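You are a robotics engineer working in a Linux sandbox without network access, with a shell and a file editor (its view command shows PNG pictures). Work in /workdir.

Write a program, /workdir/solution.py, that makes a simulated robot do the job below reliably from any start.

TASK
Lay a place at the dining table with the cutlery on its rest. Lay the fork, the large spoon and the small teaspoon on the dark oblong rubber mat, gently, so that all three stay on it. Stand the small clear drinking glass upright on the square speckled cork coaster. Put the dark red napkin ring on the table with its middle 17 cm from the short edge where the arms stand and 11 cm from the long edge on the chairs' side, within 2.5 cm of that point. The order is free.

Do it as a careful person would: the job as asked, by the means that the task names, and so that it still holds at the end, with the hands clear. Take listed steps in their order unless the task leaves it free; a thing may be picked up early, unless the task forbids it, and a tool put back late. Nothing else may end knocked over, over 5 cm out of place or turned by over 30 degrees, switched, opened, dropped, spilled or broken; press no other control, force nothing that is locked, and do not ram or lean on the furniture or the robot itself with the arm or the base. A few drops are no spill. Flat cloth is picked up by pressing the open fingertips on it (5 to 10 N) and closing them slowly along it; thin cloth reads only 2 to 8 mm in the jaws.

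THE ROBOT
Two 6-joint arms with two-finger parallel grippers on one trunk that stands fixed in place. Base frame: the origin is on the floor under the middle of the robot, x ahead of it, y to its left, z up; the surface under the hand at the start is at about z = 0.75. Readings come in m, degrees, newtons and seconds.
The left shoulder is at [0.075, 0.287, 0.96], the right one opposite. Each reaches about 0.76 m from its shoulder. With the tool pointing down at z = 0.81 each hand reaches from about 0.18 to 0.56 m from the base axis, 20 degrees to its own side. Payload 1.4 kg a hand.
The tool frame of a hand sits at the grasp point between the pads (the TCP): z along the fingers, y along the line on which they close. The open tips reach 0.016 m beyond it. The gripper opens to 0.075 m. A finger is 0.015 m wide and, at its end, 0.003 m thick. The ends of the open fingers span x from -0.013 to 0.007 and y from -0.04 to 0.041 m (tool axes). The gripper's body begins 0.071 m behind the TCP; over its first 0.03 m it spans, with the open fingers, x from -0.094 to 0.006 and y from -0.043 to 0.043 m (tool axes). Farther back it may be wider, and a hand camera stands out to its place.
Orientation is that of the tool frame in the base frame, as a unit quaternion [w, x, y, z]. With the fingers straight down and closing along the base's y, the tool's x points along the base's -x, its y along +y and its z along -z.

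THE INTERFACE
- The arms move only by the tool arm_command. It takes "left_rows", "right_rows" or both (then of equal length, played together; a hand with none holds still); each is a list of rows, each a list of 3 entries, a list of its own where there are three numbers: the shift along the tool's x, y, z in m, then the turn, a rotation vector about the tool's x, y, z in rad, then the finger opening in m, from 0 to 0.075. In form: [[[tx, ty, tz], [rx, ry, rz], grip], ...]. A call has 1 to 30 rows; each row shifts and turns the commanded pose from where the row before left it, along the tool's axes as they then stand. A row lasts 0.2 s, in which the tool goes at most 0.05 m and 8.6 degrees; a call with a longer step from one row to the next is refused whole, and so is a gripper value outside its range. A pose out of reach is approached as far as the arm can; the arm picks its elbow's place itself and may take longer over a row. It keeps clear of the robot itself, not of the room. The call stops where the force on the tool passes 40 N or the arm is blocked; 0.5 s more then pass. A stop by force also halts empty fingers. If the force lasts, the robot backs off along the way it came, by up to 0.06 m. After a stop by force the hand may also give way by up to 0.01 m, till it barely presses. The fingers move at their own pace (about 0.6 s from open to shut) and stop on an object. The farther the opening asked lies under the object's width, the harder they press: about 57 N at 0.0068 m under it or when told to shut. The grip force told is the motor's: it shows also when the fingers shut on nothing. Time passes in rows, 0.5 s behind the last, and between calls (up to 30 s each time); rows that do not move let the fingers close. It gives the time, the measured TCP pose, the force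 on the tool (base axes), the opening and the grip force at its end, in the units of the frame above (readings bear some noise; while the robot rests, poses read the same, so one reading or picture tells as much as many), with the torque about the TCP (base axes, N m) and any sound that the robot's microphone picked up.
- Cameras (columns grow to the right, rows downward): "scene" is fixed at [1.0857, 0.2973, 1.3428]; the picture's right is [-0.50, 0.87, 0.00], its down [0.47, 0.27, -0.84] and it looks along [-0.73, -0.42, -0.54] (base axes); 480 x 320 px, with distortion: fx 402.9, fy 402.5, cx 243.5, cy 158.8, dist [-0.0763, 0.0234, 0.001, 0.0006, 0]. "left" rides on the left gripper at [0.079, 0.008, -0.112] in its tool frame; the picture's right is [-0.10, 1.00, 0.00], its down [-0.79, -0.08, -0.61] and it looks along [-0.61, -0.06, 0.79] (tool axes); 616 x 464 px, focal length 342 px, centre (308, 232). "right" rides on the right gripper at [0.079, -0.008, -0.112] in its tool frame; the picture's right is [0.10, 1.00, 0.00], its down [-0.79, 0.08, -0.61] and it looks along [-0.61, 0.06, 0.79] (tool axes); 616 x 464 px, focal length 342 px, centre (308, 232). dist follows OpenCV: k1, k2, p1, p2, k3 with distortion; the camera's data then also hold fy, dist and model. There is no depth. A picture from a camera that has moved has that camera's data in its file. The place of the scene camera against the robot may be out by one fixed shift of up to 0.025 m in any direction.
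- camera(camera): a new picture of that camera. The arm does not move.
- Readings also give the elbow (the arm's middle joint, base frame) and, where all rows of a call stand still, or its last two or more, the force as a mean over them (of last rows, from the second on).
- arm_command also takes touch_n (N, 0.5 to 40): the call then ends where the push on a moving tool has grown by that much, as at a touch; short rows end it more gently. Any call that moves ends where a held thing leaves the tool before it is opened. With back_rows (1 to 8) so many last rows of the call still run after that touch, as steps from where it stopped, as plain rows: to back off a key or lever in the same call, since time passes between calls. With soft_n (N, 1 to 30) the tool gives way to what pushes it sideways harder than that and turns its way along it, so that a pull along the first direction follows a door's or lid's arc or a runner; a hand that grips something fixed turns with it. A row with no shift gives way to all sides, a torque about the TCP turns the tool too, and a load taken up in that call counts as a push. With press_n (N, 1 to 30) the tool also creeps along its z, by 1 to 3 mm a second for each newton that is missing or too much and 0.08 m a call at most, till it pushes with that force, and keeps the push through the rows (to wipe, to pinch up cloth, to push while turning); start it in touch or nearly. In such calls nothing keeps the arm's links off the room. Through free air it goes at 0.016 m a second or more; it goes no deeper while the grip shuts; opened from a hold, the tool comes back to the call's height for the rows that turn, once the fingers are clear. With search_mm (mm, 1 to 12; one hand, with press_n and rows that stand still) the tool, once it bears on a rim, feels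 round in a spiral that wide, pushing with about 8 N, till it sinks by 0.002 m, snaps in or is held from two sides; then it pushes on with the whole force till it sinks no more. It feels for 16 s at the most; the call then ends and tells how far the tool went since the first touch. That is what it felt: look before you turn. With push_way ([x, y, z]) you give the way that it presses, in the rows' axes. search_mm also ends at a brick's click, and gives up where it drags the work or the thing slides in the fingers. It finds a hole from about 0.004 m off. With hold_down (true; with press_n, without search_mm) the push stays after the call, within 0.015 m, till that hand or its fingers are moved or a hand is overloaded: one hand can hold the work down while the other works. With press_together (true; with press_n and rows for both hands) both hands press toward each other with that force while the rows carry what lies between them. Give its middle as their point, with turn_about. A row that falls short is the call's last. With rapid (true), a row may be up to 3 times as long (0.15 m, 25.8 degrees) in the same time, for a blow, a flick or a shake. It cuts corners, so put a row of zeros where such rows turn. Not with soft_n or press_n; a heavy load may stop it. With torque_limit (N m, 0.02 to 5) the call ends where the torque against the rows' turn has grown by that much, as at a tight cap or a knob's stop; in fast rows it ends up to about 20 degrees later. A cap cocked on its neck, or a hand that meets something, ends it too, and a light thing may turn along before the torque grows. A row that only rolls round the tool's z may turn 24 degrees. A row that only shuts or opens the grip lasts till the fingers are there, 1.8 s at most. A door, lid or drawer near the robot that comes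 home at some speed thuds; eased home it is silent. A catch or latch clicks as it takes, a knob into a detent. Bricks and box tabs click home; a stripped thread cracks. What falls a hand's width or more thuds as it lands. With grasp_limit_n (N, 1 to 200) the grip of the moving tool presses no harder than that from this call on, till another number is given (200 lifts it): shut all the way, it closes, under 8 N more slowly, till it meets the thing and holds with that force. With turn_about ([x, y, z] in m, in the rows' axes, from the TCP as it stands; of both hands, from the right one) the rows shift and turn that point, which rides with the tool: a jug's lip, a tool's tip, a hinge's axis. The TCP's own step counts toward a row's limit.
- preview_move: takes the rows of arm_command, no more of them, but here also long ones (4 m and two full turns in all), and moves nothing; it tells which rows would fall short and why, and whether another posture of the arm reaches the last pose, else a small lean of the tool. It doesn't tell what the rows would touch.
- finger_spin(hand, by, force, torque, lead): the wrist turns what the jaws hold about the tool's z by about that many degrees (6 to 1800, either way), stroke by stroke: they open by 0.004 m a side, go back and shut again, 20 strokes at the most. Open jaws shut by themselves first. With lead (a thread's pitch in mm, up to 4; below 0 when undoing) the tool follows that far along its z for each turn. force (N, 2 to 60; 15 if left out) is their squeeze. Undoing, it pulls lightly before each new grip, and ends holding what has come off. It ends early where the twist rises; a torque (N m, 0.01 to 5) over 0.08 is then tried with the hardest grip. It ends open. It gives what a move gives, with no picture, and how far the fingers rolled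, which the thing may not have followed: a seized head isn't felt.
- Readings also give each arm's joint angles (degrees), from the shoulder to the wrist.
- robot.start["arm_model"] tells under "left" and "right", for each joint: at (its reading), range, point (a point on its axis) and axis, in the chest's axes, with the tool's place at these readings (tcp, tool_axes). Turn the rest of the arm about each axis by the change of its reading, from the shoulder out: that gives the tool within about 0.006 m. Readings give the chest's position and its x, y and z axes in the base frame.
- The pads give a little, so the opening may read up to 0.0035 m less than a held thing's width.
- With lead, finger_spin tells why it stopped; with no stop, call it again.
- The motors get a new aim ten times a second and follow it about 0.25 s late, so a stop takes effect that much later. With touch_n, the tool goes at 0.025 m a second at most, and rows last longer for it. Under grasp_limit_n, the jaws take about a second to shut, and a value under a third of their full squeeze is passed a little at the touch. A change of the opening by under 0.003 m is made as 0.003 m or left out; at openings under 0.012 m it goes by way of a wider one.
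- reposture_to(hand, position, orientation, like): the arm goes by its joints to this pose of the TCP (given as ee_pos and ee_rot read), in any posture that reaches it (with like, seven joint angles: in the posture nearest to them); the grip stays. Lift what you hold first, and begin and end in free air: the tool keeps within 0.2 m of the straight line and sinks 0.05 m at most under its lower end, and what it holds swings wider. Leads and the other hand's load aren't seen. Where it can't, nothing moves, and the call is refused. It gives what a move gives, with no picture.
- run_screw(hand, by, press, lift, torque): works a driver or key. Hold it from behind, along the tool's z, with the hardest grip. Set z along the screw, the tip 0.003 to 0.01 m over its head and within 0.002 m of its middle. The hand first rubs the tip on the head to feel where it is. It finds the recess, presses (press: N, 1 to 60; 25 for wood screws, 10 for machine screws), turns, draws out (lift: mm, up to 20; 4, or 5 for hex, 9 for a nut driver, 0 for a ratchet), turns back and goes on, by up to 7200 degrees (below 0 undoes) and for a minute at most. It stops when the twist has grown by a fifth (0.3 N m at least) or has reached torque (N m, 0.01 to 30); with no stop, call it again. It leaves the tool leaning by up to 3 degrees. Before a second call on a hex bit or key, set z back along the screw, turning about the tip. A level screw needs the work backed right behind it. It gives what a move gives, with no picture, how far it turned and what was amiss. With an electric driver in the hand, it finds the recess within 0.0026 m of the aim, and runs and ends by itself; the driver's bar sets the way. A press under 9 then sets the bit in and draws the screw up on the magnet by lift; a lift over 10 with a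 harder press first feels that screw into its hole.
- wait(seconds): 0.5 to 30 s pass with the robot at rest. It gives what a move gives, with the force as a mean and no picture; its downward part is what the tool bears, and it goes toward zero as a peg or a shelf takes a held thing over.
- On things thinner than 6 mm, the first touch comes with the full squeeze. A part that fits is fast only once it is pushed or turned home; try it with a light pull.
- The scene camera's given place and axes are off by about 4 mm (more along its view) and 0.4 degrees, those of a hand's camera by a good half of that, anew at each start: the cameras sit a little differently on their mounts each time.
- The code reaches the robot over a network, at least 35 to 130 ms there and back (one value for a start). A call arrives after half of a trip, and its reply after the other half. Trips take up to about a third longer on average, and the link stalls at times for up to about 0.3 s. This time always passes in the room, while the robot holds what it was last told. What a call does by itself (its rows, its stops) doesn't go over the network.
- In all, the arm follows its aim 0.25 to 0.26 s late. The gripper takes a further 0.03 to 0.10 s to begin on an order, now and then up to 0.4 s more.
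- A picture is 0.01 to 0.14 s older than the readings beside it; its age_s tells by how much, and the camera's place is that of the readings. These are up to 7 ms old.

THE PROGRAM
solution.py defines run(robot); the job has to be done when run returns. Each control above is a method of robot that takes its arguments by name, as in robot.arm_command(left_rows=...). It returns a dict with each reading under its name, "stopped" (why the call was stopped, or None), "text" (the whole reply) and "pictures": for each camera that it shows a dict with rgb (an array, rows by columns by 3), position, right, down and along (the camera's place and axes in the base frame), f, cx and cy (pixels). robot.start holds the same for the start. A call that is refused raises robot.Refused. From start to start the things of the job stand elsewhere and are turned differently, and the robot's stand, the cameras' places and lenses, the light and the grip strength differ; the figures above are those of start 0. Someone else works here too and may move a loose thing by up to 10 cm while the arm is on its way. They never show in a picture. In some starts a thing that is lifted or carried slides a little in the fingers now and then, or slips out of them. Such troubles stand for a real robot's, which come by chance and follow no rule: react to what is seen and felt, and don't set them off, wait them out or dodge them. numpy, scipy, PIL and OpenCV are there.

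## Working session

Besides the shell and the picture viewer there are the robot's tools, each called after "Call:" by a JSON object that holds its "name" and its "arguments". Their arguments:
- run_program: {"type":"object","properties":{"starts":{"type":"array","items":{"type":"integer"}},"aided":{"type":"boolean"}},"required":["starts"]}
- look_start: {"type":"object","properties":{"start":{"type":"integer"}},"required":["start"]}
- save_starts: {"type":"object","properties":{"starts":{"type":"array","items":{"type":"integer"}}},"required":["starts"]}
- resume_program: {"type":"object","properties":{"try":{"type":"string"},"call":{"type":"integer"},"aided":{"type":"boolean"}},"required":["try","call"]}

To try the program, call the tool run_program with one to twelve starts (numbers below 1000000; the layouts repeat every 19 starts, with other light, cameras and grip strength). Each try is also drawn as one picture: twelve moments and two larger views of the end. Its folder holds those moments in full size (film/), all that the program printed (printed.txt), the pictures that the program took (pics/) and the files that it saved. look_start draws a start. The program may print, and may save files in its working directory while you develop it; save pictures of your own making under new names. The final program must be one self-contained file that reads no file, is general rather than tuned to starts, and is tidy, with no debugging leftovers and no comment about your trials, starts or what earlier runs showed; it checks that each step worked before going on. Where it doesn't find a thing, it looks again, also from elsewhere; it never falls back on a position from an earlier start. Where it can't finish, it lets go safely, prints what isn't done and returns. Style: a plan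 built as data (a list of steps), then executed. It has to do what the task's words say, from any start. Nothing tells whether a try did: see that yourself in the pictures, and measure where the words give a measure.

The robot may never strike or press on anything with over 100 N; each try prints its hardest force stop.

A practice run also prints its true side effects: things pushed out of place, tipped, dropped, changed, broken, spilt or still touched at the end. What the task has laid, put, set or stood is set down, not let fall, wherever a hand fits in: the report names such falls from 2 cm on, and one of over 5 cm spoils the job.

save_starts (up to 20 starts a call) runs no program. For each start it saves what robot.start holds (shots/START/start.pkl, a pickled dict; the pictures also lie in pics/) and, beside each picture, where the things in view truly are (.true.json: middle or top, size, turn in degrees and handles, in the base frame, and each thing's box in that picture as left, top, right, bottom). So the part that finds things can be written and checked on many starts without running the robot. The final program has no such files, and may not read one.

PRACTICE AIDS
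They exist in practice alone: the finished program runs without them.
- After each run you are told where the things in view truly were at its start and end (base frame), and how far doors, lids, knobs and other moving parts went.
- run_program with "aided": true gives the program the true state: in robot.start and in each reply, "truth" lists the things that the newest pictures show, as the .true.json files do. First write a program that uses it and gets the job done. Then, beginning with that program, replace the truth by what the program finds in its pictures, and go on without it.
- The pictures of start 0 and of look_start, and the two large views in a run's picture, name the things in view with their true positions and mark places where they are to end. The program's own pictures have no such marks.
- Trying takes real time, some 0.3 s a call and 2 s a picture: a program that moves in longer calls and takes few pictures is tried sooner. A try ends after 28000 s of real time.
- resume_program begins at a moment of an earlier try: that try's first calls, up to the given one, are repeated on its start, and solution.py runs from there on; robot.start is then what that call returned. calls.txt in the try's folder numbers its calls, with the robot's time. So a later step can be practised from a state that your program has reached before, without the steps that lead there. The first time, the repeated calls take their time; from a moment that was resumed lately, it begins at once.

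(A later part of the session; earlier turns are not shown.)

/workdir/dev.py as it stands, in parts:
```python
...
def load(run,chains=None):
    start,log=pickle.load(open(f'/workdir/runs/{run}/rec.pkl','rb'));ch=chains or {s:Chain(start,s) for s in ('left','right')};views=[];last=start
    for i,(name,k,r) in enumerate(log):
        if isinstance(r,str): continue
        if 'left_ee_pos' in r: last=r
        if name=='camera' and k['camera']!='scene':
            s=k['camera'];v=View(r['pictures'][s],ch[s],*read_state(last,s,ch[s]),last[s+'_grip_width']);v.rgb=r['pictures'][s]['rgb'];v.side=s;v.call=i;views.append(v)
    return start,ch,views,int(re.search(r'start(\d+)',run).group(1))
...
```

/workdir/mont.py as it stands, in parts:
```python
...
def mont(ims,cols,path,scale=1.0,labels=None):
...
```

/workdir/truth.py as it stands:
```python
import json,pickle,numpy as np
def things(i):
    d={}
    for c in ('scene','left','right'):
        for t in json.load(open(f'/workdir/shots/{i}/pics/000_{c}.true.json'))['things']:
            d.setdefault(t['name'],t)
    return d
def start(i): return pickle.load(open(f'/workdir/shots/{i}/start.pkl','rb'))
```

```bash
cd /workdir && cat src/d_table.py src/e_arm.py src/f_plan.py
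```

```text
# ---------------------------------------------------------------- the table and what is on it

class Table:
    """The places of the things, and a map of whatever else stands about."""

    LOW, HIGH = np.array([0.10, -0.46]), np.array([0.90, 0.56])
    CELL, TALLEST = 0.004, 0.12
    BENEFIT = 0.15          # how much less of a thing's outline will do where it is expected

    def __init__(self):
        self.things = make_things()
        self.grid = ground_grid(self.LOW, self.HIGH, self.CELL, TABLE_Z)
        self.clutter = np.full(self.grid.shape[:2], self.TALLEST)

    def known(self):
        return [thing for thing in self.things.values() if thing.place is not None]

    def support(self, thing, point):
        """What a thing rests on at this point."""
        for base in (self.things["mat"], self.things["coaster"]):
            if thing.small and base.place is not None and base.depth(point) > 0:
                return base
        return self.things["table"]

    def neighbours(self, thing, point):
        """The things that can be in its way if it lies at this point."""
        return [other for other in self.known() if other.closed and (thing.small or not other.small)
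                and other not in (thing, self.support(thing, point))]

    def put(self, thing, frame):
        """Note where a thing was left. The things stay listed in the order in which they were put down."""
        thing.move_to(frame)
        base = self.support(thing, thing.place)
        thing.floor = base.floor + base.height
        self.things[thing.name] = self.things.pop(thing.name)

    def lies_on_another(self, thing):
        known = self.known()
        outline = thing.outline(thing.frame()[:3, 3] + UP)[0]
        return any(other.small and other.depth(outline).max() > 0.003 for other in known[:known.index(thing)])

    def calibrate(self, views):
        """Find one arm's error by the mat: in any one picture first, then in all of them."""
        mat, chain = self.things["mat"], views[0].chain
        for first in views:
            chain.error = np.zeros(12)
            for view in views:
                view.wobble = np.zeros(6)
                view.update()
            mat.place = candidates(mat, [first], self.LOW, self.HIGH, blur=0.008, count=1)[0]
            fit([mat], [first], (0.03, 0.02, 0.012, 0.006, 0.004), calibrate=True)
            for view in views:
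                view.update()
            fit([mat], views, (0.03, 0.03, 0.02, 0.02, 0.012, 0.006, 0.004), calibrate=True)
            if agreement(mat, views)[0] > 0.6:
                return mat.place
        raise Trouble("the mat was not found")

    def survey(self, views_by_arm):
        """Find the arms' errors, the things and the clutter."""
        mat, views = self.things["mat"], sum(views_by_arm, [])
        if mat.place is None or not self.locate(mat, views):
            places = [self.calibrate(own) for own in views_by_arm]
            mat.place = np.r_[np.mean(places, 0)[:2], places[0][2]]
        fit([mat], views, (0.02, 0.012, 0.006, 0.004), calibrate=True)
        expected = {thing: thing.place for thing in self.things.values() if thing is not mat}
        for thing in expected:
            thing.place = None
        for thing in 2 * list(expected):
            if thing.place is None and self.locate(thing, views, expected[thing], np.inf) and isinstance(thing, Flat):
                fit(self.known(), views, (0.005, 0.004), calibrate=True)
        fit(self.known(), views, (0.004, 0.003, 0.003), calibrate=True)
        self.map_clutter(views_by_arm)

    def try_place(self, thing, views, place, enough):
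        """How well the thing agrees with the pictures when it is fitted from this place on, and its frame then."""
        trial = replace(thing, place=place)
        base = self.support(thing, place)
        trial.floor = base.floor + base.height
        fit([trial], views, (0.008, 0.006, 0.004, 0.003))
        score, seen = agreement(trial, views)
        return score * min(1, seen / enough) * self.has_room(thing, trial.place), trial.frame()

    def has_room(self, thing, point):
        """Whether a thing can have its middle here: on the table, and not inside another thing."""
        base = self.support(thing, point)
        inside = any(other.depth(point) > -0.004 * other.small for other in self.neighbours(thing, point))
        return not thing.closed or not inside and (base.place is None or base.depth(point) > -0.005)

    def locate(self, thing, views, expected=None, within=0.14):
        """Whether the thing is seen where it is expected or within that distance. If so, its place is noted."""
        expected, trials = thing.place if expected is None else expected, []
        low, high, centre = self.LOW, self.HIGH, np.zeros(2)
        if expected is not None:
            score, frame = self.try_place(thing, views, expected, enough=0.3)
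            trials, centre = [(score + self.BENEFIT, frame)], expected[:2]
            low, high = np.maximum(low, centre - within - 0.1), np.minimum(high, centre + within + 0.1)
        if not trials or trials[0][0] < 0.95:
            for floor in (0, self.things["mat"].height) if isinstance(thing, Cutlery) else (0,):
                for place in candidates(replace(thing, floor=TABLE_Z + floor), views, low, high):
                    if np.linalg.norm(place[:2] - centre) < within:
                        score, frame = self.try_place(thing, views, place, enough=0.5)
                        trials.append((score * (len(views) > 1 or score > thing.sure + self.BENEFIT), frame))
        score, frame = max(trials, key=lambda trial: trial[0])
        dev("  locate", thing.name, len(views), ["%.2f" % t[0] for t in trials[:1] + sorted(trials[1:], key=lambda t: -t[0])[:2]], np.round((frame[:2, 3] - centre) * 1000, 1))  #DEV
        if score > thing.sure:
            thing.move_to(frame)
        return score > thing.sure

    def wood(self, views):
        """The table's redness and yellowness in these pictures of one camera, where it is free of glare."""
        top = self.grid[::3, ::3][self.things["mat"].depth(self.grid[::3, ::3]) > -0.16]
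        top = top[self.things["mat"].depth(top) < -0.01]
        colours = np.vstack([sample(view.channels, view.project(top[None])[0])[0] for view in views])[:, [0, 3]]
        low, high = np.nanpercentile(colours[:, 0], [55, 85])
        return np.median(colours[(colours[:, 0] > low) & (colours[:, 0] < high)], 0)

    def bare(self, view, wood):
        """The pixels that show the table's top, or a known thing on it. Glare has no edges, things have."""
        smooth = cv2.GaussianBlur(view.channels, (0, 0), 1.2)
        even = np.all(np.hypot(*np.gradient(smooth, axis=(0, 1))) < [0.016, 0.06, 1.0, 0.025], -1)
        tint = smooth[..., [0, 3]] - wood
        count, patches = cv2.connectedComponents(cv2.morphologyEx(np.uint8(even), cv2.MORPH_OPEN, np.ones((7, 7))))
        woody = np.bincount(patches[np.all(np.abs(tint) < [0.1, 0.13], -1)], minlength=count)
        woody[0] = 0
        mask = cv2.dilate(np.where((woody > 400)[patches], np.clip(tint[..., 0] / 0.15 + 1.7, 0, 1), 0),
                          np.ones((5, 5)))
        for thing in self.known():
            pixels, depth = view.project(thing.outline(view.eye, margin=0.004)[0])
            if thing.closed and depth.min() > 0.02:
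                inside = cv2.fillPoly(np.zeros_like(mask), [np.int32(pixels)], 1) > 0
                mask[inside & (np.abs(tint[..., 0] + 0.06) < (0.14 if thing.name == "glass" else np.inf))] = 1
        return cv2.morphologyEx(mask, cv2.MORPH_CLOSE, np.ones((5, 5)))

    def map_clutter(self, views_by_arm):
        """Carve away the space through which the pictures show the bare table; keep what stands on it."""
        levels = np.arange(self.CELL, self.TALLEST, 2 * self.CELL)
        space = self.grid + levels[:, None, None, None] * UP
        free = np.zeros(space.shape[:3])
        for views in views_by_arm:
            wood = self.wood(views)
            for view in views:
                free += np.nan_to_num(sample(self.bare(view, wood), view.project(space)[0]))
        solid = ndimage.binary_opening(free < 0.95, np.ones((1, 3, 3)))
        solid &= ndimage.maximum_filter(solid[:4].any(0), 7)
        for level in range(4, len(levels)):
            solid[level] &= ndimage.maximum_filter(solid[level - 3:level].any(0), 5)
        self.clutter = np.max(solid * (levels[:, None, None] + self.CELL), 0)
        if self.things["table"].place is not None:
            self.clutter[self.grid[..., 0] < self.things["table"].place[0] + 0.01] = 0


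# ---------------------------------------------------------------- an arm

class Arm:
    """Moves one hand along true poses and takes pictures with its camera."""

    FRICTION = np.radians([0.15, 0.5, 0.42, 0.33, 0.28, 0.33])      # how far each joint trails its aim
    STIFFNESS = np.array([80, 80, 80, 20, 20, 20])                  # N m per rad

    def __init__(self, robot, side, rest):
        self.robot, self.side, self.chain = robot, side, Chain(robot.start, side)
        self.rest, self.other = rest, None  # the pose in which it waits, and the other arm
        self.note(robot.start)
        self.aim, self.grip = self.read, FULL_OPENING
        self.thing = self.hold = None       # what it holds, and the pose of that in the tool frame
        self.load = 0.0                     # the weight that it bears
        self.failed = []                    # grasps that came to nothing

    def note(self, reply):
        self.read, self.joints = read_state(reply, self.side, self.chain)
        self.opening = reply[self.side + "_grip_width"]

    @property
    def tool(self):
        return self.chain.true_pose(self.read, self.joints)

    def grips(self, thing):
        return -0.005 < self.opening - thing.width < 0.007

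    def rows(self, aims):
        steps = np.linalg.inv(np.concatenate([self.aim[None], aims[:-1]])) @ aims
        return {self.side + "_rows": [[step[:3, 3].tolist(), rotvec(step[:3, :3]).tolist(), self.grip]
                                      for step in steps]}

    def play(self, aims, **options):
        """Send the hand through these poses (as read), and check that it got through with what it holds."""
        aims = np.concatenate([line(start, end, 0.034)[1:] for start, end in zip([self.aim, *aims], aims)])
        for part in np.array_split(aims, (len(aims) + 29) // 30):
            reply = self.robot.arm_command(**self.rows(part), **options)
            self.note(reply)
            self.aim = part[-1]
            stopped = reply["stopped"] or next((key for key in reply if "out of reach" in key), None)
            if stopped:
                dev("STOPPED", len(self.robot.log), reply["text"][-500:].replace("\n", " | "))  #DEV
                self.come_to_rest()
            if self.thing and not self.grips(self.thing):
                raise Trouble(f"the {self.thing.name} slipped out of the fingers")
            if stopped:
                raise Trouble(f"the {self.side} arm was stopped: {stopped}")

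    def come_to_rest(self):
        """After a stop the robot's aim is not known: set it to where the hand is."""
        reply = self.robot.wait(seconds=1.0)
        with suppress(self.robot.Refused):
            reply = self.robot.reposture_to(hand=self.side, position=reply[self.side + "_ee_pos"],
                                            orientation=reply[self.side + "_ee_rot"],
                                            like=reply[self.side + "_joint angles"])
        self.note(reply)
        self.aim = self.read

    def against_load(self, joints):
        """The joints' aims that keep the load from pulling them away from these angles."""
        return joints + self.load * self.chain.forward(joints)[1][..., 2, :] / self.STIFFNESS

    def aims(self, path, step):
        """Aims along a path of true poses: eased in and out, and ahead of each joint by its friction."""
        joints, slack = self.chain.solve(path)
        if slack.min() < -0.1:
            raise Trouble(f"the {self.side} arm does not reach that far")
        steps = np.maximum(extent(twist_between(path[:-1], path[1:])), 0.2 * np.abs(np.diff(joints[:, 2])))
        lengths = np.r_[0, np.cumsum(steps + 1e-9)]
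        count = int(lengths[-1] / step) + 3
        paces = np.minimum(np.minimum(np.arange(count), np.arange(count)[::-1]) + 1, 3)
        marks = np.r_[0, np.cumsum(paces)] / paces.sum() * lengths[-1]
        joints = np.array([np.interp(marks, lengths, joint) for joint in joints.T]).T
        lead = self.FRICTION * np.clip(np.diff(joints, axis=0) / 5e-4, -1, 1)
        return self.chain.forward(self.against_load(joints[1:]) + lead)[0]

    def can_follow(self, path):
        """Whether the robot finds this path in reach and clear of its own body."""
        aims = self.aims(path, 0.01)
        aims = aims[np.unique(np.linspace(0, len(aims) - 1, 28).astype(int))]
        return "every row is in reach" in self.robot.preview_move(**self.rows(aims))

    def follow(self, path, step):
        self.play(self.aims(path, step))

    def move_to(self, target, step):
        self.follow(line(self.tool, target), step)

    def settle(self, target, within=0.0015):
        """Correct the aim, with little force, until the hand rests at this true pose."""
        wanted = self.chain.solve(target)[0]
        sag = self.against_load(wanted) - wanted
        for _ in range(4):
            if extent(twist_between(self.tool, target)) < within:
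                return
            reached, aimed = self.chain.inverse(np.array([self.read, self.aim]))[0]
            miss, lead = wanted - reached, aimed - reached - sag
            push = np.sign(miss) * np.clip(lead * np.sign(miss), self.FRICTION, 4 * self.FRICTION)
            self.play(self.chain.forward((wanted + sag + np.where(np.abs(miss) > 1e-3, push, lead))[None])[0])
        if extent(twist_between(self.tool, target)) > 0.012:
            raise Trouble(f"something is in the way of the {self.side} hand")

    def touch_down(self, target):
        """Lower the hand to this pose and on, until what lies below holds it up."""
        for depth in (0.005, 0.009, 0.013):
            self.move_to(shifted(target, -depth * UP), 0.005)
            if self.tool[2, 3] > target[2, 3] - depth + 0.003:
                return

    def set_grip(self, opening, **options):
        self.grip = float(min(FULL_OPENING, opening))
        self.play(np.array([self.aim] * 2), **options)

    def withdraw(self, height):
        """Back the hand away from the table to this height, as far as that is in reach."""
        rise = TABLE_Z + height - self.tool[2, 3]
        path = line(self.tool, backed_off(self.tool, max(0, rise)))
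        slack = self.chain.solve(path)[1]
        path = path[np.cumsum(slack < np.clip(slack[0] - 0.02, -0.09, -0.02)) == 0]
        if len(path) > 2:
            self.follow(path, 0.012)

    def look(self):
        self.note(self.robot.wait(seconds=0.5))
        picture = self.robot.camera(camera=self.side)["pictures"][self.side]
        return View(picture, self.chain, self.read, self.joints, self.opening)


# ---------------------------------------------------------------- planning

class Space:
    """How much room there is around any point, with some things left out."""

    BEAM_X, BEAM_HEIGHT = 0.16, 0.16        # the beam that carries the arms

    def __init__(self, table, without=()):
        self.low, self.cell = np.r_[table.LOW, TABLE_Z], table.CELL
        heights = np.where(table.grid[..., 0] < self.BEAM_X, self.BEAM_HEIGHT, table.clutter)
        for thing in table.known():
            if thing.closed and thing not in without:
                cells = np.int32((thing.footprint()[:, 1::-1] - table.LOW[::-1]) / self.cell * 16)
                top = thing.floor + thing.height - TABLE_Z
                heights = np.maximum(heights, cv2.fillPoly(np.zeros_like(heights), [cells], top, shift=4))
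        layers = [np.ones(heights.shape, np.float32)]
        for level in np.arange(self.cell / 4, 0.24, self.cell):
            solid = np.uint8(heights > level)
            outside, inside = (cv2.distanceTransform(part, cv2.DIST_L2, 5) for part in (1 - solid, solid))
            layers.append(np.minimum((outside - inside) * self.cell, np.maximum(layers[-1], 0) + self.cell))
        self.room = np.dstack(layers[1:])

    def clearance(self, points, allowance=0.0):
        """The least room around these points (along their last axis but one)."""
        cells = np.clip(np.round((points - self.low) / self.cell).astype(int), 0, np.array(self.room.shape) - 1)
        return (self.room[cells[..., 0], cells[..., 1], cells[..., 2]] + allowance).min(-1)


def shortfall(value, wanted):
    return np.maximum(0, 1 - value / wanted) ** 2


def backed_off(hands, distance=0.08):
    return shifted(hands, unit(UP - hands[..., :3, 2]) * distance)


def grasps(thing):
    """Hand poses that grip the thing where it is, and how awkward each is."""
    if isinstance(thing, Cutlery):
        yaw, tilt, shift = (axis.ravel() for axis in np.meshgrid(
            [0, 180], np.arange(-16, 50, 8), [-0.045, -0.03, -0.02, -0.01, 0, 0.01]))
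        axes = hand_axes(thing.place[2] + np.radians(yaw), np.radians(tilt))
        points = transform(thing.frame(), np.outer(thing.balance + shift, [1, 0, 0]))
        points[:, 2] += 0.004 * np.abs(axes[:, 2, 0])
        return pose(points - axes @ TIP, axes), (tilt / 25) ** 2 + (shift / 0.02) ** 2
    yaw, tilt = (axis.ravel() for axis in np.meshgrid(np.arange(-180, 180, 10), np.arange(0, 58, 7)))
    axes = hand_axes(np.radians(yaw), np.radians(tilt))
    height = max(0.021, thing.height - 0.027)
    return pose(np.r_[thing.place[:2], thing.floor + height] - 0.002 * axes[..., 0], axes), (tilt / 40) ** 2


def straddle(table, thing, grasp):
    """The grasp moved sideways, and the opening, with which the fingertips pass between a thing and its neighbours."""
    gaps = np.full(2, thing.play / 2)
    if isinstance(thing, Cutlery):
        beside = transform(grasp, TIP + np.outer([-1, 1], [0, thing.width / 2 + 0.006, 0]))
        for other in table.neighbours(thing, thing.place):
            gaps = np.clip(-other.depth(beside) / 2, 0.003, gaps)
    return shifted(grasp, grasp[:3, 1] * (gaps[1] - gaps[0]) / 2), min(FULL_OPENING, thing.width + gaps.sum())


def pose_costs(arm, hands, space, opening):
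    """How hard it is for the arm to come down to each of these poses; infinite where it cannot."""
    slack = arm.chain.solve(np.array([hands, backed_off(hands), shifted(hands, LIFT * UP)]))[1].min(0)
    wrists = arm.chain.wrist(hands)[:, :2]
    span = np.linalg.norm(wrists, axis=1)
    apart = np.linalg.norm(wrists + arm.chain.points[0, :2] - arm.other.rest[:2, 3], axis=1)
    costs, fine = np.full(len(hands), np.inf), (slack > 0.015) & (span > 0.14)
    points = hand_points(opening)
    nimble = np.interp(points[:, 2], [-0.02, 0.005], [0, 0.012])       # the fingertips need less room than the rest
    room = np.min([space.clearance(transform(backed_off(hands[fine], distance), points), nimble)
                   for distance in (0, 0.025, 0.05, 0.08)], 0)
    above = transform(hands[fine], points[points[:, 2] < -0.05])[..., 2].min(-1) - TABLE_Z - 0.012
    costs[fine] = np.where((room > -0.012) & (above > 0.008), 0, np.inf) + (
        8 * shortfall(room, 0.022) + 8 * shortfall(above, 0.025) + 4 * shortfall(slack[fine], 0.12)
        + 20 * shortfall(span[fine], 0.22) + 40 * shortfall(apart[fine], 0.24))
    return costs


def best_transfer(arm, table, thing, goals, hands=None):
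    """The cost and the hand's poses at both ends of the easiest way to take the thing to one of the goals."""
    costs = np.zeros(1)
    if hands is None:
        hands, costs = grasps(thing)
        around = Space(table, (thing, table.support(thing, thing.place)))
        costs = costs + pose_costs(arm, hands, around, thing.width + thing.play)
        for failed in arm.failed:
            costs += 2 * (extent(twist_between(failed, hands)) < 0.05)
        best = np.argsort(costs)[:min(100, np.isfinite(costs).sum())]
        hands, costs = hands[best], costs[best]
    if not len(hands) or not len(goals):
        return np.inf, None, None
    ends = goals[:, None] @ np.linalg.inv(thing.frame()) @ hands
    around = Space(table, (thing, table.support(thing, goals[0, :3, 3])))
    costs = costs + pose_costs(arm, ends.reshape(-1, 4, 4), around, thing.width + 0.012).reshape(ends.shape[:2])
    costs += 0.15 * np.abs(arm.chain.yaw(ends) - arm.chain.yaw(hands))
    goal, grasp = np.unravel_index(np.argmin(costs), costs.shape)
    return costs[goal, grasp], hands[grasp], ends[goal, grasp]


def routes(arm, end, space, points, margin):
    """Paths of the hand to a pose that are in reach and have room, the best first."""
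    start, found = arm.tool, []
    spin = (arm.chain.yaw(end) - arm.chain.yaw(start)) * UP
    lean = rotvec(turn(-spin) @ end[:3, :3] @ start[:3, :3].T)
    aside = np.cross(UP, end[:3, 3] - start[:3, 3])
    length = extent(np.r_[end[:3, 3] - start[:3, 3], spin + lean])
    share = np.linspace(0, 1, int(length / 0.005) + 2)[:, None]
    for lift, bow in product((None, 0, 0.015, 0.03, 0.05, 0.075, 0.1, 0.13), (0, -0.12, 0.12, -0.25, 0.25)):
        places = start[:3, 3] + share * (end[:3, 3] - start[:3, 3]) + bow * np.sin(np.pi * share) * aside
        if lift is not None:
            places[:, 2] = max(start[2, 3], end[2, 3]) + lift
        across = pose(places, turn(share * spin) @ turn(share * lean) @ start[:3, :3])
        path = np.concatenate([line(start, across[0])[:-1], across, line(across[-1], end)[1:]])
        room = space.clearance(transform(path[::2], points))
        if room.min() > min(0.004, room[0], room[-1]) - 0.003:
            detour = 0 if lift is None else 0.1 + 8 * lift
            found.append((shortfall(room, margin).sum() * 2 + detour + 1.5 * abs(bow), path))
    for _, path in sorted(found, key=lambda pair: pair[0]):
        slack = arm.chain.solve(path)[1]
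        if slack.min() > np.clip(slack[0] - 0.005, -0.09, 0):
            yield path
```

```bash
cd /workdir && cat src/g_job.py; cat x_drop.py; cat build.py; cat dev.py; cat res.py
```

```text
# ---------------------------------------------------------------- the steps of the job

@dataclass
class Lay:
    """Lay a piece of cutlery along a base, if possible at spot: toward its own head, and to the base's left."""

    thing: str
    base: str
    spot: tuple

    def __str__(self):
        return f"the {self.thing} on the {self.base}"

    def holds(self, table):
        thing, base = table.things[self.thing], table.things[self.base]
        return (thing.place is not None and base.place is not None
                and base.depth(thing.footprint()).min() > -0.002 and not table.lies_on_another(thing))

    def goals(self, table):
        """The roomiest place on the base for each way round."""
        thing, base = table.things[self.thing], table.things[self.base]
        others = [other for other in table.known() if other.small and other is not thing
                  and base.depth(other.footprint()).max() > -0.02]
        spots = ground_grid((-0.05, -0.04), (0.051, 0.041), 0.002, base.height)[::2].reshape(-1, 3)
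        outline = np.vstack([thing.points[::4, :2], thing.corners[::3]]) @ np.eye(2, 3)
        longer, goals = outline + np.sign(outline) * [0.007, 0, 0], []
        for way in (1, -1):
            frames = base.frame() @ pose(spots, turn(np.arccos(way) * UP))
            room = np.min([base.depth(transform(frames, longer)) - 0.002]
                          + [-other.depth(transform(frames, outline)) for other in others], 0).min(-1)
            astray = np.abs(spots[:, :2] * [way, np.sign(np.cos(base.place[2]))] - self.spot) @ [0.02, 0.7]
            best = np.argmax(np.minimum(room, 0.008) - astray - (room < 0.002) * (0.1 - 20 * room))
            goals += [frames[best]] * bool(room[best] > -0.004)
        return np.array(goals)


@dataclass
class Stand:
    """Stand a round thing on a base, at spot in the base's own axes."""

    thing: str
    base: str
    spot: tuple
    within: float

    def __str__(self):
        return f"the {self.thing} at its place on the {self.base}"

    def point(self, table):
        base = table.things[self.base]
        return transform(base.frame(), np.array([[*self.spot, base.height]]))[0]

    def holds(self, table):
        thing, base = table.things[self.thing], table.things[self.base]
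        return (thing.place is not None and base.place is not None
                and np.linalg.norm(thing.place[:2] - self.point(table)[:2]) < self.within)

    def goals(self, table):
        """The nearest free place, at any yaw."""
        thing = table.things[self.thing]
        shifts = np.vstack([[0, 0, 0], 0.7 * self.within * heading(np.arange(8) * np.pi / 4)])
        points = self.point(table) + shifts
        room = Space(table, (thing, table.things[self.base])).clearance(points[:, None]) - thing.width / 2
        best = np.argmax(np.minimum(room, 0.008))
        return pose(points[best], turn(np.outer(np.radians(np.arange(0, 360, 10)), UP)))[:36 * (room[best] > 0.002)]


PLAN = [
    Lay("fork", "mat", spot=(0.008, 0.032)),
    Lay("spoon", "mat", spot=(0.008, -0.026)),
    Lay("teaspoon", "mat", spot=(-0.02, 0.004)),
    Stand("ring", "table", spot=(0.17, 0.11), within=0.014),
    Stand("glass", "coaster", spot=(0.0, 0.0), within=0.013),
]

# Where each hand looks from (x, y, z, yaw, tilt). The last place is also where it waits.
SURVEY = {
    "left": [(0.25, 0.13, 0.99, -10, 0), (0.43, 0.10, 0.94, -10, 25), (0.54, 0.16, 0.93, -75, 25),
             (0.57, 0.23, 0.93, -45, 25), (0.48, 0.28, 0.93, -30, 12), (0.34, 0.24, 0.93, -45, 25),
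             (0.27, 0.29, 0.98, -10, 0)],
    "right": [(0.25, -0.16, 1.00, 0, 0), (0.34, -0.02, 0.93, 45, 20), (0.46, 0.03, 0.93, 10, 25),
              (0.36, -0.04, 0.93, -30, 25), (0.42, -0.20, 0.95, 15, 10), (0.24, -0.29, 0.98, 10, 0)],
}


# How the lookouts change from one survey to the next, so that what was not found is looked for from elsewhere.
VARIATIONS = [(0, 0, 0, 0, 0), (0.015, -0.025, 0.01, 14, 4), (-0.02, 0.025, 0.015, -14, 6)]
MOST_SURVEYS, MOST_MOVES = 8, 12      # in all, and between two surveys


def lookout(x, y, z, yaw, tilt):
    return pose([x, y, z], hand_axes(np.radians(yaw), np.radians(tilt)))


class Job:
    """Carries out the steps with both arms."""

    def __init__(self, robot):
        self.arms = [Arm(robot, side, lookout(*places[-1])) for side, places in SURVEY.items()]
        self.arms[0].other, self.arms[1].other = self.arms[::-1]
        self.table = Table()
        self.variations = cycle(VARIATIONS)
        self.troubles = (Trouble, robot.Refused)

    # -- moving

    def way(self, arm, end):
        """A path for the hand and what it holds to a pose, clear of everything; None if there is none."""
        points = hand_points(max(arm.grip, arm.opening))
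        if arm.thing:
            outline = transform(np.linalg.inv(arm.thing.frame()), arm.thing.footprint())
            points = np.vstack([points, transform(arm.hold, outline)])
        paths = routes(arm, end, Space(self.table, (arm.thing,)), points, 0.018 if arm.thing else 0.035)
        return next((path for path in islice(paths, 6) if arm.can_follow(path)), None)

    def travel(self, arm, end):
        path = self.way(arm, end)
        if path is None:
            dev("preview", arm.robot.log[-1][2]["text"][:300])  #DEV
            raise Trouble(f"no free way was found for the {arm.side} arm")
        dev("travel", arm.side, len(path), "top %.3f" % path[:, 2, 3].max())  #DEV
        arm.follow(path, 0.018 if arm.thing else 0.026)

    def park(self, arm):
        if extent(twist_between(arm.tool, arm.rest)) > 0.04:
            self.travel(arm, arm.rest)

    # -- looking

    def survey(self):
        """Look at the table from each hand's lookouts."""
        views_by_arm, variation = [], next(self.variations)
        for arm in self.arms:
            self.park(arm.other)
            views_by_arm.append([])
            for place in SURVEY[arm.side]:
                path = self.way(arm, lookout(*np.add(place, variation)))
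                if path is not None:
                    arm.grip = 0.004 if arm.tool[2, 3] > TABLE_Z + 0.13 else arm.grip
                    arm.follow(path, 0.026)
                    views_by_arm[-1].append(arm.look())
        if not all(views_by_arm):
            raise Trouble("a hand cannot get to its lookouts")
        self.table.survey(views_by_arm)
        dev("survey", [len(v) for v in views_by_arm], {t.name: np.round(t.place[:2] * 1000).astype(int).tolist() for t in self.table.known()})  #DEV

    def find(self, thing, arm, view=None):
        """Look for a thing from where the hand is, then with the other hand's camera. Returns whether it stayed put."""
        before = thing.frame()
        riders = [other for other in self.table.known() if self.table.support(other, other.place) is thing]
        if not (self.table.locate(thing, [view or arm.look()]) or self.table.locate(thing, [arm.other.look()])):
            raise Trouble(f"the {thing.name} is not to be seen where it was")
        for rider in riders:
            rider.move_to(thing.frame() @ np.linalg.inv(before) @ rider.frame())
        change = twist_between(before, thing.frame())
        return extent(change) < 0.02 and abs(change[:3] @ arm.tool[:3, 1]) < 0.01

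    # -- choosing

    def relay_goals(self, thing):
        """A free place on the table within easy reach of both arms."""
        points = ground_grid((0.26, -0.2), (0.5, 0.2), 0.01, TABLE_Z).reshape(-1, 3)
        room = np.minimum(Space(self.table, (thing,)).clearance(points[:, None]),
                          self.table.things["table"].depth(points)) - thing.size / 2
        spans = np.max([np.linalg.norm(points[:, :2] - arm.chain.points[0, :2], axis=1) for arm in self.arms], 0)
        best = np.argmin(spans + 0.3 * shortfall(room, 0.03) + (room < 0.004))
        return pose(points[best], turn(np.outer(np.radians(np.arange(0, 360, 10)), UP)))

    def choose(self, step):
        """The easiest way to go on with a step: its cost, the grasp, the arm, and the goals if it is a relay."""
        thing, goals = self.table.things[step.thing], step.goals(self.table)
        options = [(*best_transfer(arm, self.table, thing, goals)[:2], arm, None) for arm in self.arms]
        if len(goals) and min(option[0] for option in options) > 6:
            relay = self.relay_goals(thing)
            if np.linalg.norm(relay[0, :2, 3] - thing.place[:2]) > 0.04:
                for arm in self.arms:
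                    cost, grasp, _ = best_transfer(arm, self.table, thing, relay)
                    options.append((cost + 4, grasp, arm, relay))
        dev("choose", step.thing, ["%.1f" % o[0] for o in options])  #DEV
        return min(options, key=lambda option: option[0])

    def next_move(self):
        """The first pending step that is easy now, else the easiest: with its grasp, arm and relay goals."""
        best = np.inf, None
        for step in self.pending():
            if best[0] > 4 and all(self.table.things[name].place is not None for name in (step.thing, step.base)):
                cost, *move = self.choose(step)
                best = (cost, (step, *move)) if cost < best[0] else best
        return best[1]

    # -- taking and setting down

    def take(self, arm, thing, grasp):
        """Come down to the thing with an eye on it, grip it and lift it a little."""
        self.park(arm.other)
        grasp, arm.grip = straddle(self.table, thing, grasp)
        flat, relative = isinstance(thing, Cutlery), np.linalg.inv(thing.frame()) @ grasp
        self.travel(arm, backed_off(grasp))
        for distance in (0.02, 0.014) if flat else (0.025 + thing.height / 3, 0.018, 0):
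            if not self.find(thing, arm):
                raise Trouble(f"the {thing.name} has been moved")
            grasp = thing.frame() @ relative
            arm.move_to(backed_off(grasp, distance), 0.016 if distance > 0.015 else 0.005)
            arm.settle(backed_off(grasp, distance))
            dev("near", state(arm, backed_off(grasp, distance)))  #DEV
        if flat:
            arm.touch_down(grasp)
        dev("down", state(arm, grasp))  #DEV
        arm.set_grip(0, grasp_limit_n=thing.squeeze)
        dev("shut", state(arm, grasp))  #DEV
        if not arm.grips(thing):
            raise Trouble(f"the {thing.name} was not gripped")
        arm.thing, arm.hold, arm.load = thing, np.linalg.inv(arm.tool) @ thing.frame(), thing.weight
        arm.hold[1, 3] = 0      # the jaws have centred it
        arm.move_to(shifted(arm.tool, LIFT * UP), 0.008)
        dev("lifted", state(arm, grasp))  #DEV

    def carry(self, arm, goals):
        """Bring the held thing over one of the goals. Returns the hand's pose that sets it down there."""
        grasp = arm.thing.frame() @ np.linalg.inv(arm.hold)
        cost, _, end = best_transfer(arm, self.table, arm.thing, goals, grasp[None])
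        if not np.isfinite(cost):
            raise Trouble(f"the {arm.thing.name} cannot be set down at its place")
        self.travel(arm, shifted(end, 0.022 * UP))
        return end

    def deliver(self, arm, step):
        """Carry the held thing to its place on the base, wherever that is on arrival."""
        base = self.table.things[step.base]
        for _ in range(3):
            end, before = self.carry(arm, step.goals(self.table)), base.frame()
            if not base.closed or self.find(base, arm):
                return base.frame() @ np.linalg.inv(before) @ end
        raise Trouble(f"the {base.name} does not stay where it is")

    def set_down(self, arm, end):
        near = shifted(end, 0.01 * UP)
        arm.move_to(near, 0.008)
        arm.settle(near, 0.002)
        dev("near", state(arm, near))  #DEV
        arm.load = 0.0
        arm.move_to(shifted(end, -0.002 * UP), 0.004)
        dev("down", state(arm, end))  #DEV
        self.let_go(arm)

    def let_go(self, arm):
        """Open the hand, note where its thing is left, and back away."""
        thing, arm.thing, arm.load = arm.thing, None, 0.0
        if thing:
            self.table.put(thing, arm.tool @ arm.hold)
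        if thing or 0.005 < arm.opening and not arm.grip:
            arm.set_grip(max(arm.opening, thing.width if thing else 0) + 0.012)
        arm.withdraw(0.1 + (thing.height / 2 if thing else 0))

    def transfer(self, step, grasp, arm, relay):
        """Take the step's thing to its place or to a relay place, and see where it has come to lie."""
        thing, base = self.table.things[step.thing], self.table.things[step.base]
        dev("==", step.thing, arm.side, "relay" if relay is not None else "", "yaw %.0f" % np.degrees(arm.chain.yaw(grasp)), "tilt %.0f" % np.degrees(np.arcsin(-grasp[2, 0])))  #DEV
        try:
            self.take(arm, thing, grasp)
            self.set_down(arm, self.deliver(arm, step) if relay is None else self.carry(arm, relay))
        except self.troubles as trouble:
            print(f"Trying again: {trouble}.")
            dev("!!", len(arm.robot.log), trouble)  #DEV
            arm.failed.append(grasp)
            self.free_hand(arm)
        else:
            view = arm.look()
            if base.closed and relay is None:
                self.find(base, arm, view)
            self.find(thing, arm, view)
            return
        self.find(thing, arm)

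    def free_hand(self, arm):
        """After a trouble: if the hand still holds a thing, set it down at a free place or else right below."""
        if arm.thing and arm.grips(arm.thing):
            try:
                return self.set_down(arm, self.carry(arm, self.relay_goals(arm.thing)))
            except self.troubles:
                if arm.thing and arm.grips(arm.thing):
                    frame = arm.tool @ arm.hold
                    base = self.table.support(arm.thing, frame[:3, 3])
                    arm.move_to(shifted(arm.tool, (base.floor + base.height - frame[2, 3]) * UP), 0.004)
        self.let_go(arm)

    # -- the whole job

    def pending(self):
        return [step for step in PLAN if not step.holds(self.table)]

    def work(self):
        """Survey the table and go through the plan, again and again, until a survey shows that all of it holds."""
        for _ in range(MOST_SURVEYS):
            try:
                self.survey()
                if not self.pending():
                    return
                for move in islice(iter(self.next_move, None), MOST_MOVES):
                    self.transfer(*move)
            except self.troubles as trouble:
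                print(f"Looking round again: {trouble}.")
                dev("!!!", len(self.arms[0].robot.log), trouble)  #DEV

    def finish(self):
        for arm in self.arms:
            for action in (self.free_hand, self.park):
                with suppress(*self.troubles):
                    action(arm)
        for step in self.pending():
            print(f"Not done: {step}.")


def run(robot):
    robot = Recorder(robot)  #DEV
    job = Job(robot)
    try:  #DEV
        job.work()  #DEV
        job.finish()  #DEV
    finally:  #DEV
        robot.save()  #DEV
    return  #DEV
    job.work()
    job.finish()


# test build: lets each thing drop once on its way, to exercise the recovery
_travel = Job.travel
DROPS = {'fork': 1, 'spoon': 1, 'teaspoon': 1, 'ring': 1, 'glass': 1}
RNG = []
def travel(self, arm, end):
    if not RNG: RNG.append(np.random.default_rng(int(abs(sum(arm.robot.start['left_ee_pos']) + sum(arm.robot.start['right_joint angles'])) * 1e4)))
    path = self.way(arm, end) if arm.thing and DROPS[arm.thing.name] else None
    if path is None: return _travel(self, arm, end)
    DROPS[arm.thing.name] -= 1
    aims = arm.aims(path, 0.018)
    k = int(RNG[0].integers(0, max(1, len(aims) - 2)))
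    if k > 20: arm.play(aims[:k - 10]); aims, k = aims[k - 10:], 10
    aims = aims[:k + 3]; rows = arm.rows(aims)
    for row in rows[arm.side + '_rows'][k:]: row[2] = min(0.075, arm.thing.width + 0.008)
    reply = arm.robot.arm_command(**rows); arm.note(reply); arm.aim = aims[-1]
    if reply['stopped']: arm.come_to_rest()
    dev('DROPPED', arm.thing.name, k, np.round(arm.tool[:3, 3] * 1000), reply['stopped'])
    arm.set_grip(0)
    raise Trouble('dropped but still between the fingers')
Job.travel = travel
import glob,sys
mode=sys.argv[1] if len(sys.argv)>1 else 'core'
text=''.join(open(f).read() for f in sorted(glob.glob('/workdir/src/*.py')))
dev=text+open('/workdir/rec.py').read()
open('/workdir/core.py','w').write(dev)
if mode=='dev': open('/workdir/solution.py','w').write(dev+''.join(open(f).read() for f in sys.argv[2:]))
if mode=='final': open('/workdir/solution.py','w').write(''.join(l for l in text.splitlines(True) if '#DEV' not in l))
import pickle,time,sys,re,glob
import core as C
from core import *
from mont import *
from truth import things as true_things
np.set_printoptions(precision=1,suppress=True,linewidth=170)
NAMES={'mat':'drip mat','coaster':'coaster','spoon':'table spoon','fork':'table fork','teaspoon':'teaspoon','ring':'napkin ring','glass':'juice glass'}
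def truth(n):
    d=true_things(n%19);o={k:np.array([*d[v]['centre'][:2],np.radians(d[v]['yaw'])]) for k,v in NAMES.items()}
    o['table']=np.array([o['mat'][0]-.17,o['mat'][1]-.29,0]);o['mat'][2]=0
    return o
def load(run,chains=None):
    start,log=pickle.load(open(f'/workdir/runs/{run}/rec.pkl','rb'));ch=chains or {s:Chain(start,s) for s in ('left','right')};views=[];last=start
    for i,(name,k,r) in enumerate(log):
        if isinstance(r,str): continue
        if 'left_ee_pos' in r: last=r
        if name=='camera' and k['camera']!='scene':
            s=k['camera'];v=View(r['pictures'][s],ch[s],*read_state(last,s,ch[s]),last[s+'_grip_width']);v.rgb=r['pictures'][s]['rgb'];v.side=s;v.call=i;views.append(v)
    return start,ch,views,int(re.search(r'start(\d+)',run).group(1))
def draw(v,ths):
    im=v.rgb.copy()
    for t in ths:
        if t.place is None: continue
        for u in v.project(t.outline(v.eye)[0])[0]:
            if abs(u).max()<2000: cv2.circle(im,(int(u[0]*16),int(u[1]*16)),10,(0,255,0),-1,cv2.LINE_AA,4)
    return im
def report(tb,n,views=None):
    tr=truth(n);out=[];ref=(tb.things['mat'].place-tr['mat'])[:2]
    for name,t in tb.things.items():
        if name not in tr: continue
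        if t.place is None: out.append(name+' NONE');continue
        d=t.place-tr[name];d[2]=wrap(d[2],np.pi/2 if name=='coaster' else 2*np.pi)*(name not in('ring','glass'))
        if name!='mat': d[:2]-=ref
        out.append('%s(%.0f %.0f %.0f)%s'%(name[:3],*(d*[1000,1000,57]),'%.2f'%agreement(t,views)[0] if views else ''))
    return ' '.join(out)
def map_pic(tb,h=None):
    h=tb.clutter if h is None else h
    im=cv2.applyColorMap(np.uint8(np.clip(h/0.12,0,1)*255),cv2.COLORMAP_TURBO)[...,::-1];im=cv2.resize(im,None,fx=2,fy=2,interpolation=0).copy()
    for t in tb.known(): cv2.polylines(im,[np.int32(((t.footprint()[:,:2]-tb.LOW)/tb.CELL*2+1)[:,::-1])],True,(255,255,255))
    return im
def calibrated(run):
    start,ch,views,n=load(run);tb=Table();e,w,p=pickle.load(open(f'/workdir/runs/{run}/cal.pkl','rb'))
    for s in e: ch[s].error=e[s]
    for v,x in zip(views,w): v.wobble=x;v.update()
    for k in p: tb.things[k].place=p[k]
    return tb,views,n
import os
def surveyed(run):
    """table after the survey (cached), all views"""
    f=f'/workdir/runs/{run}/cal.pkl'
    if not os.path.exists(f):
        start,ch,views,n=load(run);tb=Table();sv=views[:13];tb.survey([[v for v in sv if v.side==s] for s in ('left','right')])
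        pickle.dump(({s:c.error for s,c in ch.items()},[v.wobble for v in sv],{k:t.place for k,t in tb.things.items()}),open(f,'wb'))
    tb,views,n=calibrated(run)
    for v in views: v.update()
    return tb,views,n
def show_edges(v,t,reach=0.004):
    im=v.rgb.copy();e=find_edges(t,v,reach);P=v.project(e['points'])[0]
    for p,nn,m,s,seen in zip(P,e['normals'],e['miss'],e['strength'],e['seen']):
        if seen:
            cv2.circle(im,tuple(np.int32(p*16)),16,(0,0,255),-1,cv2.LINE_AA,4);cv2.circle(im,tuple(np.int32((p+nn*m)*16)),16,(int(255*(1-s)),int(255*s),0),-1,cv2.LINE_AA,4)
    return im
import sys,glob,re,os
for r in sorted(glob.glob('runs/%s_*'%sys.argv[1])):
    print('##',r)
    if os.path.exists(r+'/dev.txt'):
        for l in open(r+'/dev.txt'):
            if re.match(r'(!!|DROPPED|preview)',l): print('  ',l.rstrip()[:150])
```

```bash
cd /workdir && python3 res.py 020; ls runs/020_start64 runs/020_start64/film; cat rec.py; cat pics.py; cat t31.py; cat ed.py; cat mont.py
```

```text
## runs/020_start46
   DROPPED fork 7 [374.  15. 799.] None
   !! 69 the fork slipped out of the fingers
   !! 82 the spoon has been moved
   DROPPED spoon 6 [350. -53. 799.] None
   !! 100 the spoon slipped out of the fingers
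   DROPPED teaspoon 2 [387.  19. 796.] None
   !! 148 the teaspoon slipped out of the fingers
   DROPPED ring 10 [ 372. -195.  815.] None
   !! 198 the ring slipped out of the fingers
   !!! 204 the ring is not to be seen where it was
   DROPPED glass 10 [381. 143. 835.] None
   !! 299 dropped but still between the fingers
## runs/020_start48
   DROPPED fork 4 [391.  28. 794.] None
   !! 72 the fork slipped out of the fingers
   !!! 78 the fork is not to be seen where it was
   DROPPED spoon 2 [372. -62. 798.] None
   !! 149 the spoon slipped out of the fingers
   DROPPED teaspoon 10 [417.  55. 811.] None
   !! 200 the teaspoon slipped out of the fingers
   DROPPED ring 11 [396. -18. 817.] None
   !! 227 the ring slipped out of the fingers
   !!! 233 the ring is not to be seen where it was
   DROPPED glass 5 [508. 124. 846.] None
   !! 333 the glass slipped out of the fingers
## runs/020_start49
   DROPPED fork 3 [404. -41. 799.] None
   !! 69 the fork slipped out of the fingers
   !!! 75 the fork is not to be seen where it was
   DROPPED spoon 7 [387. -53. 802.] None
   !! 150 the spoon slipped out of the fingers
   !!! 156 the spoon is not to be seen where it was
   DROPPED teaspoon 3 [399.  -8. 802.] None
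   !! 230 the teaspoon slipped out of the fingers
   DROPPED glass 13 [416. 167. 852.] None
   !! 259 the glass slipped out of the fingers
   !! 273 the glass is not to be seen where it was
   !!! 277 the glass is not to be seen where it was
   DROPPED ring 13 [441. -84. 812.] None
   !! 353 the ring slipped out of the fingers
   !! 365 the ring has been moved
   !! 404 something is in the way of the right hand
## runs/020_start56
   DROPPED fork 3 [404. -38. 798.] None
   !! 68 the fork slipped out of the fingers
   !!! 74 the fork is not to be seen where it was
   DROPPED spoon 5 [387. -71. 800.] None
   !! 147 the spoon slipped out of the fingers
   DROPPED teaspoon 1 [418.  24. 794.] None
   !! 199 the teaspoon slipped out of the fingers
   DROPPED glass 4 [518. 126. 844.] None
   !! 249 the glass slipped out of the fingers
   !!! 255 the glass is not to be seen where it was
   DROPPED ring 1 [401. 243. 814.] None
   !! 329 the ring slipped out of the fingers
   !!! 335 the ring is not to be seen where it was
## runs/020_start64
   DROPPED fork 1 [ 394. -122.  798.] None
   !! 68 the fork slipped out of the fingers
   !!! 74 the fork is not to be seen where it was
   DROPPED spoon 6 [ 383. -104.  802.] None
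   !! 174 the spoon slipped out of the fingers
   DROPPED ring 0 [396. 110. 808.] None
   !! 231 the ring slipped out of the fingers
   DROPPED glass 1 [441. 109. 841.] None
   !! 296 the glass slipped out of the fingers
   DROPPED teaspoon 7 [408. -70. 803.] None
   !! 348 the teaspoon slipped out of the fingers
   !! 370 the teaspoon was not gripped
   !! 381 the teaspoon is not to be seen where it was
   !!! 385 the teaspoon is not to be seen where it was
## runs/020_start70
   DROPPED fork 7 [407.  59. 797.] None
   !! 125 the fork slipped out of the fingers
   DROPPED spoon 0 [377. -99. 793.] None
   !! 147 the spoon slipped out of the fingers
   DROPPED teaspoon 9 [412.  -1. 805.] None
   !! 193 the teaspoon slipped out of the fingers
   !!! 199 the teaspoon is not to be seen where it was
   DROPPED ring 4 [454. 131. 812.] None
   !! 275 the ring slipped out of the fingers
   DROPPED glass 19 [397. 204. 841.] None
   !! 332 the glass slipped out of the fingers
   !!! 338 the glass is not to be seen where it was
   !! 482 the teaspoon was not gripped
runs/020_start64:
calls.txt
dev.txt
film
film.png
pics
printed.txt
rec.pkl
solution.py

runs/020_start64/film:
00_0s.png
01_27s.png
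02_88s.png
03_114s.png
04_163s.png
05_203s.png
06_284s.png
07_354s.png
08_486s.png
09_601s.png
10_783s.png
11_847s.png


import pickle
class Recorder:
    def __init__(s,robot): s.r=robot; s.start=robot.start; s.Refused=robot.Refused; s.log=[]
    def __getattr__(s,name):
        def call(**k):
            try: r=getattr(s.r,name)(**k)
            except s.Refused as e: s.log.append((name,k,str(e))); raise
            s.log.append((name,k,r)); return r
        return call
    def save(s): pickle.dump((s.start,s.log),open('rec.pkl','wb')); open('dev.txt','w').write('\n'.join(DEVLOG)+'\n')
DEVLOG=[]
def dev(*a): DEVLOG.append(' '.join(map(str,a)))
def state(arm,target):
    t=twist_between(target,arm.tool);r=next(x[2] for x in arm.robot.log[::-1] if not isinstance(x[2],str) and 'left_ee_pos' in x[2])
    return 'd%s r%s F%s w%.1f'%(np.round(t[:3]*1000,1).tolist(),np.round(np.degrees(t[3:]),1).tolist(),np.round(r[arm.side+'_ft_force']).astype(int).tolist(),arm.opening*1000)
from dev import *
# pics.py RUN FIRST [LAST] [scale] [cols]
run=sys.argv[1];start,ch,views,n=load(run);a=int(sys.argv[2]);b=int(sys.argv[3]) if len(sys.argv)>3 else 999
vs=views[a:b];mont([v.rgb for v in vs],int(sys.argv[5]) if len(sys.argv)>5 else 4,'v/a.png',float(sys.argv[4]) if len(sys.argv)>4 else 0.7,[f'{a+i} c{v.call}' for i,v in enumerate(vs)])
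from dev import *
run=sys.argv[1];tb,views,n=surveyed(run);t=tb.things[sys.argv[2]];t.place=np.array([float(sys.argv[3]),float(sys.argv[4]),0]);a,b=int(sys.argv[5]),int(sys.argv[6])
ims=[];lab=[]
for v in views:
    if a<=v.call<=b:
        sc,fr=tb.try_place(t,[v],t.place,0.3);t2=replace(t);t2.move_to(fr)
        ims.append(show_edges(v,t2));lab.append('c%d %.2f %s eye z %.0f'%(v.call,sc,np.round(fr[:2,3]*1000),(v.eye[2]-.75)*1000))
mont(ims,3,'v/a.png',0.9,lab)
def sub(f,a,b):
    f={'a':'src/a_head.py','b':'src/b_kin.py','c':'src/c_view.py','d':'src/d_table.py','e':'src/e_arm.py','f':'src/f_plan.py','g':'src/g_job.py'}.get(f,f)
    s=open(f).read(); assert s.count(a)==1,(f,a,s.count(a)); open(f,'w').write(s.replace(a,b))
import cv2,numpy as np
def mont(ims,cols,path,scale=1.0,labels=None):
    ims=[cv2.resize(i,None,fx=scale,fy=scale,interpolation=cv2.INTER_AREA if scale<1 else cv2.INTER_LINEAR) if scale!=1 else i.copy() for i in ims]
    ims=[cv2.cvtColor(i,cv2.COLOR_GRAY2RGB) if i.ndim==2 else i for i in ims]
    h=max(i.shape[0] for i in ims);w=max(i.shape[1] for i in ims)
    rows=-(-len(ims)//cols); out=np.zeros((rows*h,cols*w,3),np.uint8)
    for k,i in enumerate(ims):
        i=np.ascontiguousarray(i); cv2.putText(i,str(labels[k] if labels is not None else k),(3,14),0,0.5,(255,255,0),1)
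        out[k//cols*h:k//cols*h+i.shape[0],k%cols*w:k%cols*w+i.shape[1]]=i
    cv2.imwrite(path,out[...,::-1])
```

```bash
cd /workdir && python3 build.py && grep -v "locate .* 13 " runs/020_start64/dev.txt | awk '/DROPPED teaspoon/{p=1} p' | head -50; sed -n '345,392p' runs/020_start64/calls.txt | cut -c1-170
```

```text
DROPPED teaspoon 7 [408. -70. 803.] None
!! 348 the teaspoon slipped out of the fingers
  locate teaspoon 1 ['0.37', '0.91', '0.88'] [35.4 48. ]
choose teaspoon ['5.9', '5.5']
== teaspoon right  yaw 3 tilt 8
travel left 85 top 0.980
travel right 75 top 0.983
  locate teaspoon 1 ['1.00'] [1. 5.]
near d[0.0, 0.4, 1.0] r[0.0, -0.1, 0.2] F[-2, -2, -1] w23.8
  locate teaspoon 1 ['1.02'] [13.5  3. ]
near d[-0.5, 0.2, 1.0] r[-0.0, 0.0, 0.1] F[0, 1, 4] w23.8
down d[-1.3, -2.4, 12.6] r[-0.5, -0.1, -0.1] F[-1, 0, 6] w24.1
shut d[3.9, 0.3, 11.6] r[0.2, -1.3, -0.1] F[1, 1, 7] w3.8
!! 370 the teaspoon was not gripped
  locate teaspoon 1 ['0.64', '0.00', '0.00'] [23.1  3.5]
choose teaspoon ['12.1', '12.2', '16.0', '16.1']
== teaspoon left  yaw 6 tilt 16
travel right 78 top 0.980
travel left 79 top 0.980
  locate teaspoon 1 ['0.46', '0.00', '0.00'] [ 10.2 -15.6]
  locate teaspoon 1 ['0.18', '0.00', '0.00'] [  3.4 -10.8]
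!! 381 the teaspoon is not to be seen where it was
  locate teaspoon 1 ['0.46', '0.00', '0.00'] [  8.7 -15.5]
  locate teaspoon 1 ['0.16', '0.00', '0.00'] [ 0.9 -7.3]
!!! 385 the teaspoon is not to be seen where it was
travel left 16 top 0.993
survey [7, 6] {'table': [238, -359], 'mat': [408, -71], 'coaster': [313, 117], 'pill box': [465, 326], 'fork': [408, -42], 'spoon': [400, -100], 'ring': [401, -253], 'glass': [314, 119]}
travel right 15 top 0.996
survey [7, 6] {'table': [236, -358], 'mat': [407, -71], 'coaster': [313, 117], 'pill box': [465, 329], 'fork': [407, -42], 'spoon': [399, -100], 'ring': [400, -253], 'glass': [313, 119]}
travel left 15 top 0.989
survey [7, 6] {'table': [235, -361], 'mat': [406, -73], 'coaster': [312, 115], 'pill box': [464, 325], 'fork': [406, -44], 'spoon': [398, -102], 'ring': [399, -255], 'glass': [312, 117]}
travel right 15 top 0.994
travel left 16 top 0.995
survey [7, 6] {'table': [239, -358], 'mat': [409, -70], 'coaster': [314, 117], 'pill box': [466, 326], 'fork': [409, -41], 'spoon': [401, -99], 'ring': [402, -252], 'glass': [315, 119]}
travel right 16 top 0.998
survey [7, 6] {'table': [236, -358], 'mat': [407, -71], 'coaster': [313, 117], 'pill box': [465, 329], 'fork': [407, -42], 'spoon': [399, -100], 'ring': [400, -253], 'glass': [313, 120]}
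travel left 15 top 0.990
survey [7, 6] {'table': [235, -361], 'mat': [407, -73], 'coaster': [312, 115], 'pill box': [464, 325], 'fork': [407, -44], 'spoon': [398, -101], 'ring': [399, -255], 'glass': [312, 117]}
travel right 15 top 0.990
345 414.9 s arm_command
346 415.4 s preview_move
347 418.0 s arm_command
348 419.1 s arm_command
349 420.3 s arm_command
350 422.3 s arm_command
351 423.4 s wait
352 423.5 s camera
353 424.9 s preview_move
354 429.1 s arm_command
355 429.3 s preview_move
356 433.3 s arm_command
357 434.4 s wait
358 434.4 s camera
359 436.2 s arm_command
360 437.0 s arm_command
361 437.8 s arm_command
362 438.6 s arm_command
363 439.6 s wait
364 439.7 s camera
365 441.9 s arm_command
366 442.9 s arm_command
367 443.7 s arm_command
368 444.5 s arm_command
369 446.5 s arm_command
370 447.6 s arm_command
371 449.9 s arm_command
372 450.9 s wait
373 451.0 s camera
374 453.1 s preview_move
375 457.3 s arm_command
376 457.5 s preview_move
377 461.5 s arm_command
378 462.6 s wait
379 462.6 s camera
380 464.4 s wait
381 464.5 s camera
382 466.3 s wait
383 466.4 s camera
384 468.2 s wait
385 468.3 s camera
386 469.2 s preview_move
387 472.8 s arm_command
388 473.8 s wait
389 473.9 s camera
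390 474.1 s preview_move
391 476.7 s arm_command
392 477.8 s wait
```

```bash
cd /workdir && cat > pc.py <<'E'
from dev import *
# pc.py RUN callA callB [scale] [cols]: pictures by call number
run=sys.argv[1];start,ch,views,n=load(run);a=int(sys.argv[2]);b=int(sys.argv[3])
vs=[v for v in views if a<=v.call<=b];mont([v.rgb for v in vs],int(sys.argv[5]) if len(sys.argv)>5 else 3,'v/a.png',float(sys.argv[4]) if len(sys.argv)>4 else 0.8,[f'c{v.call} {v.side}' for v in vs])
E
python3 pc.py 020_start64 348 390 0.7 4
```

```text
(no output)
```

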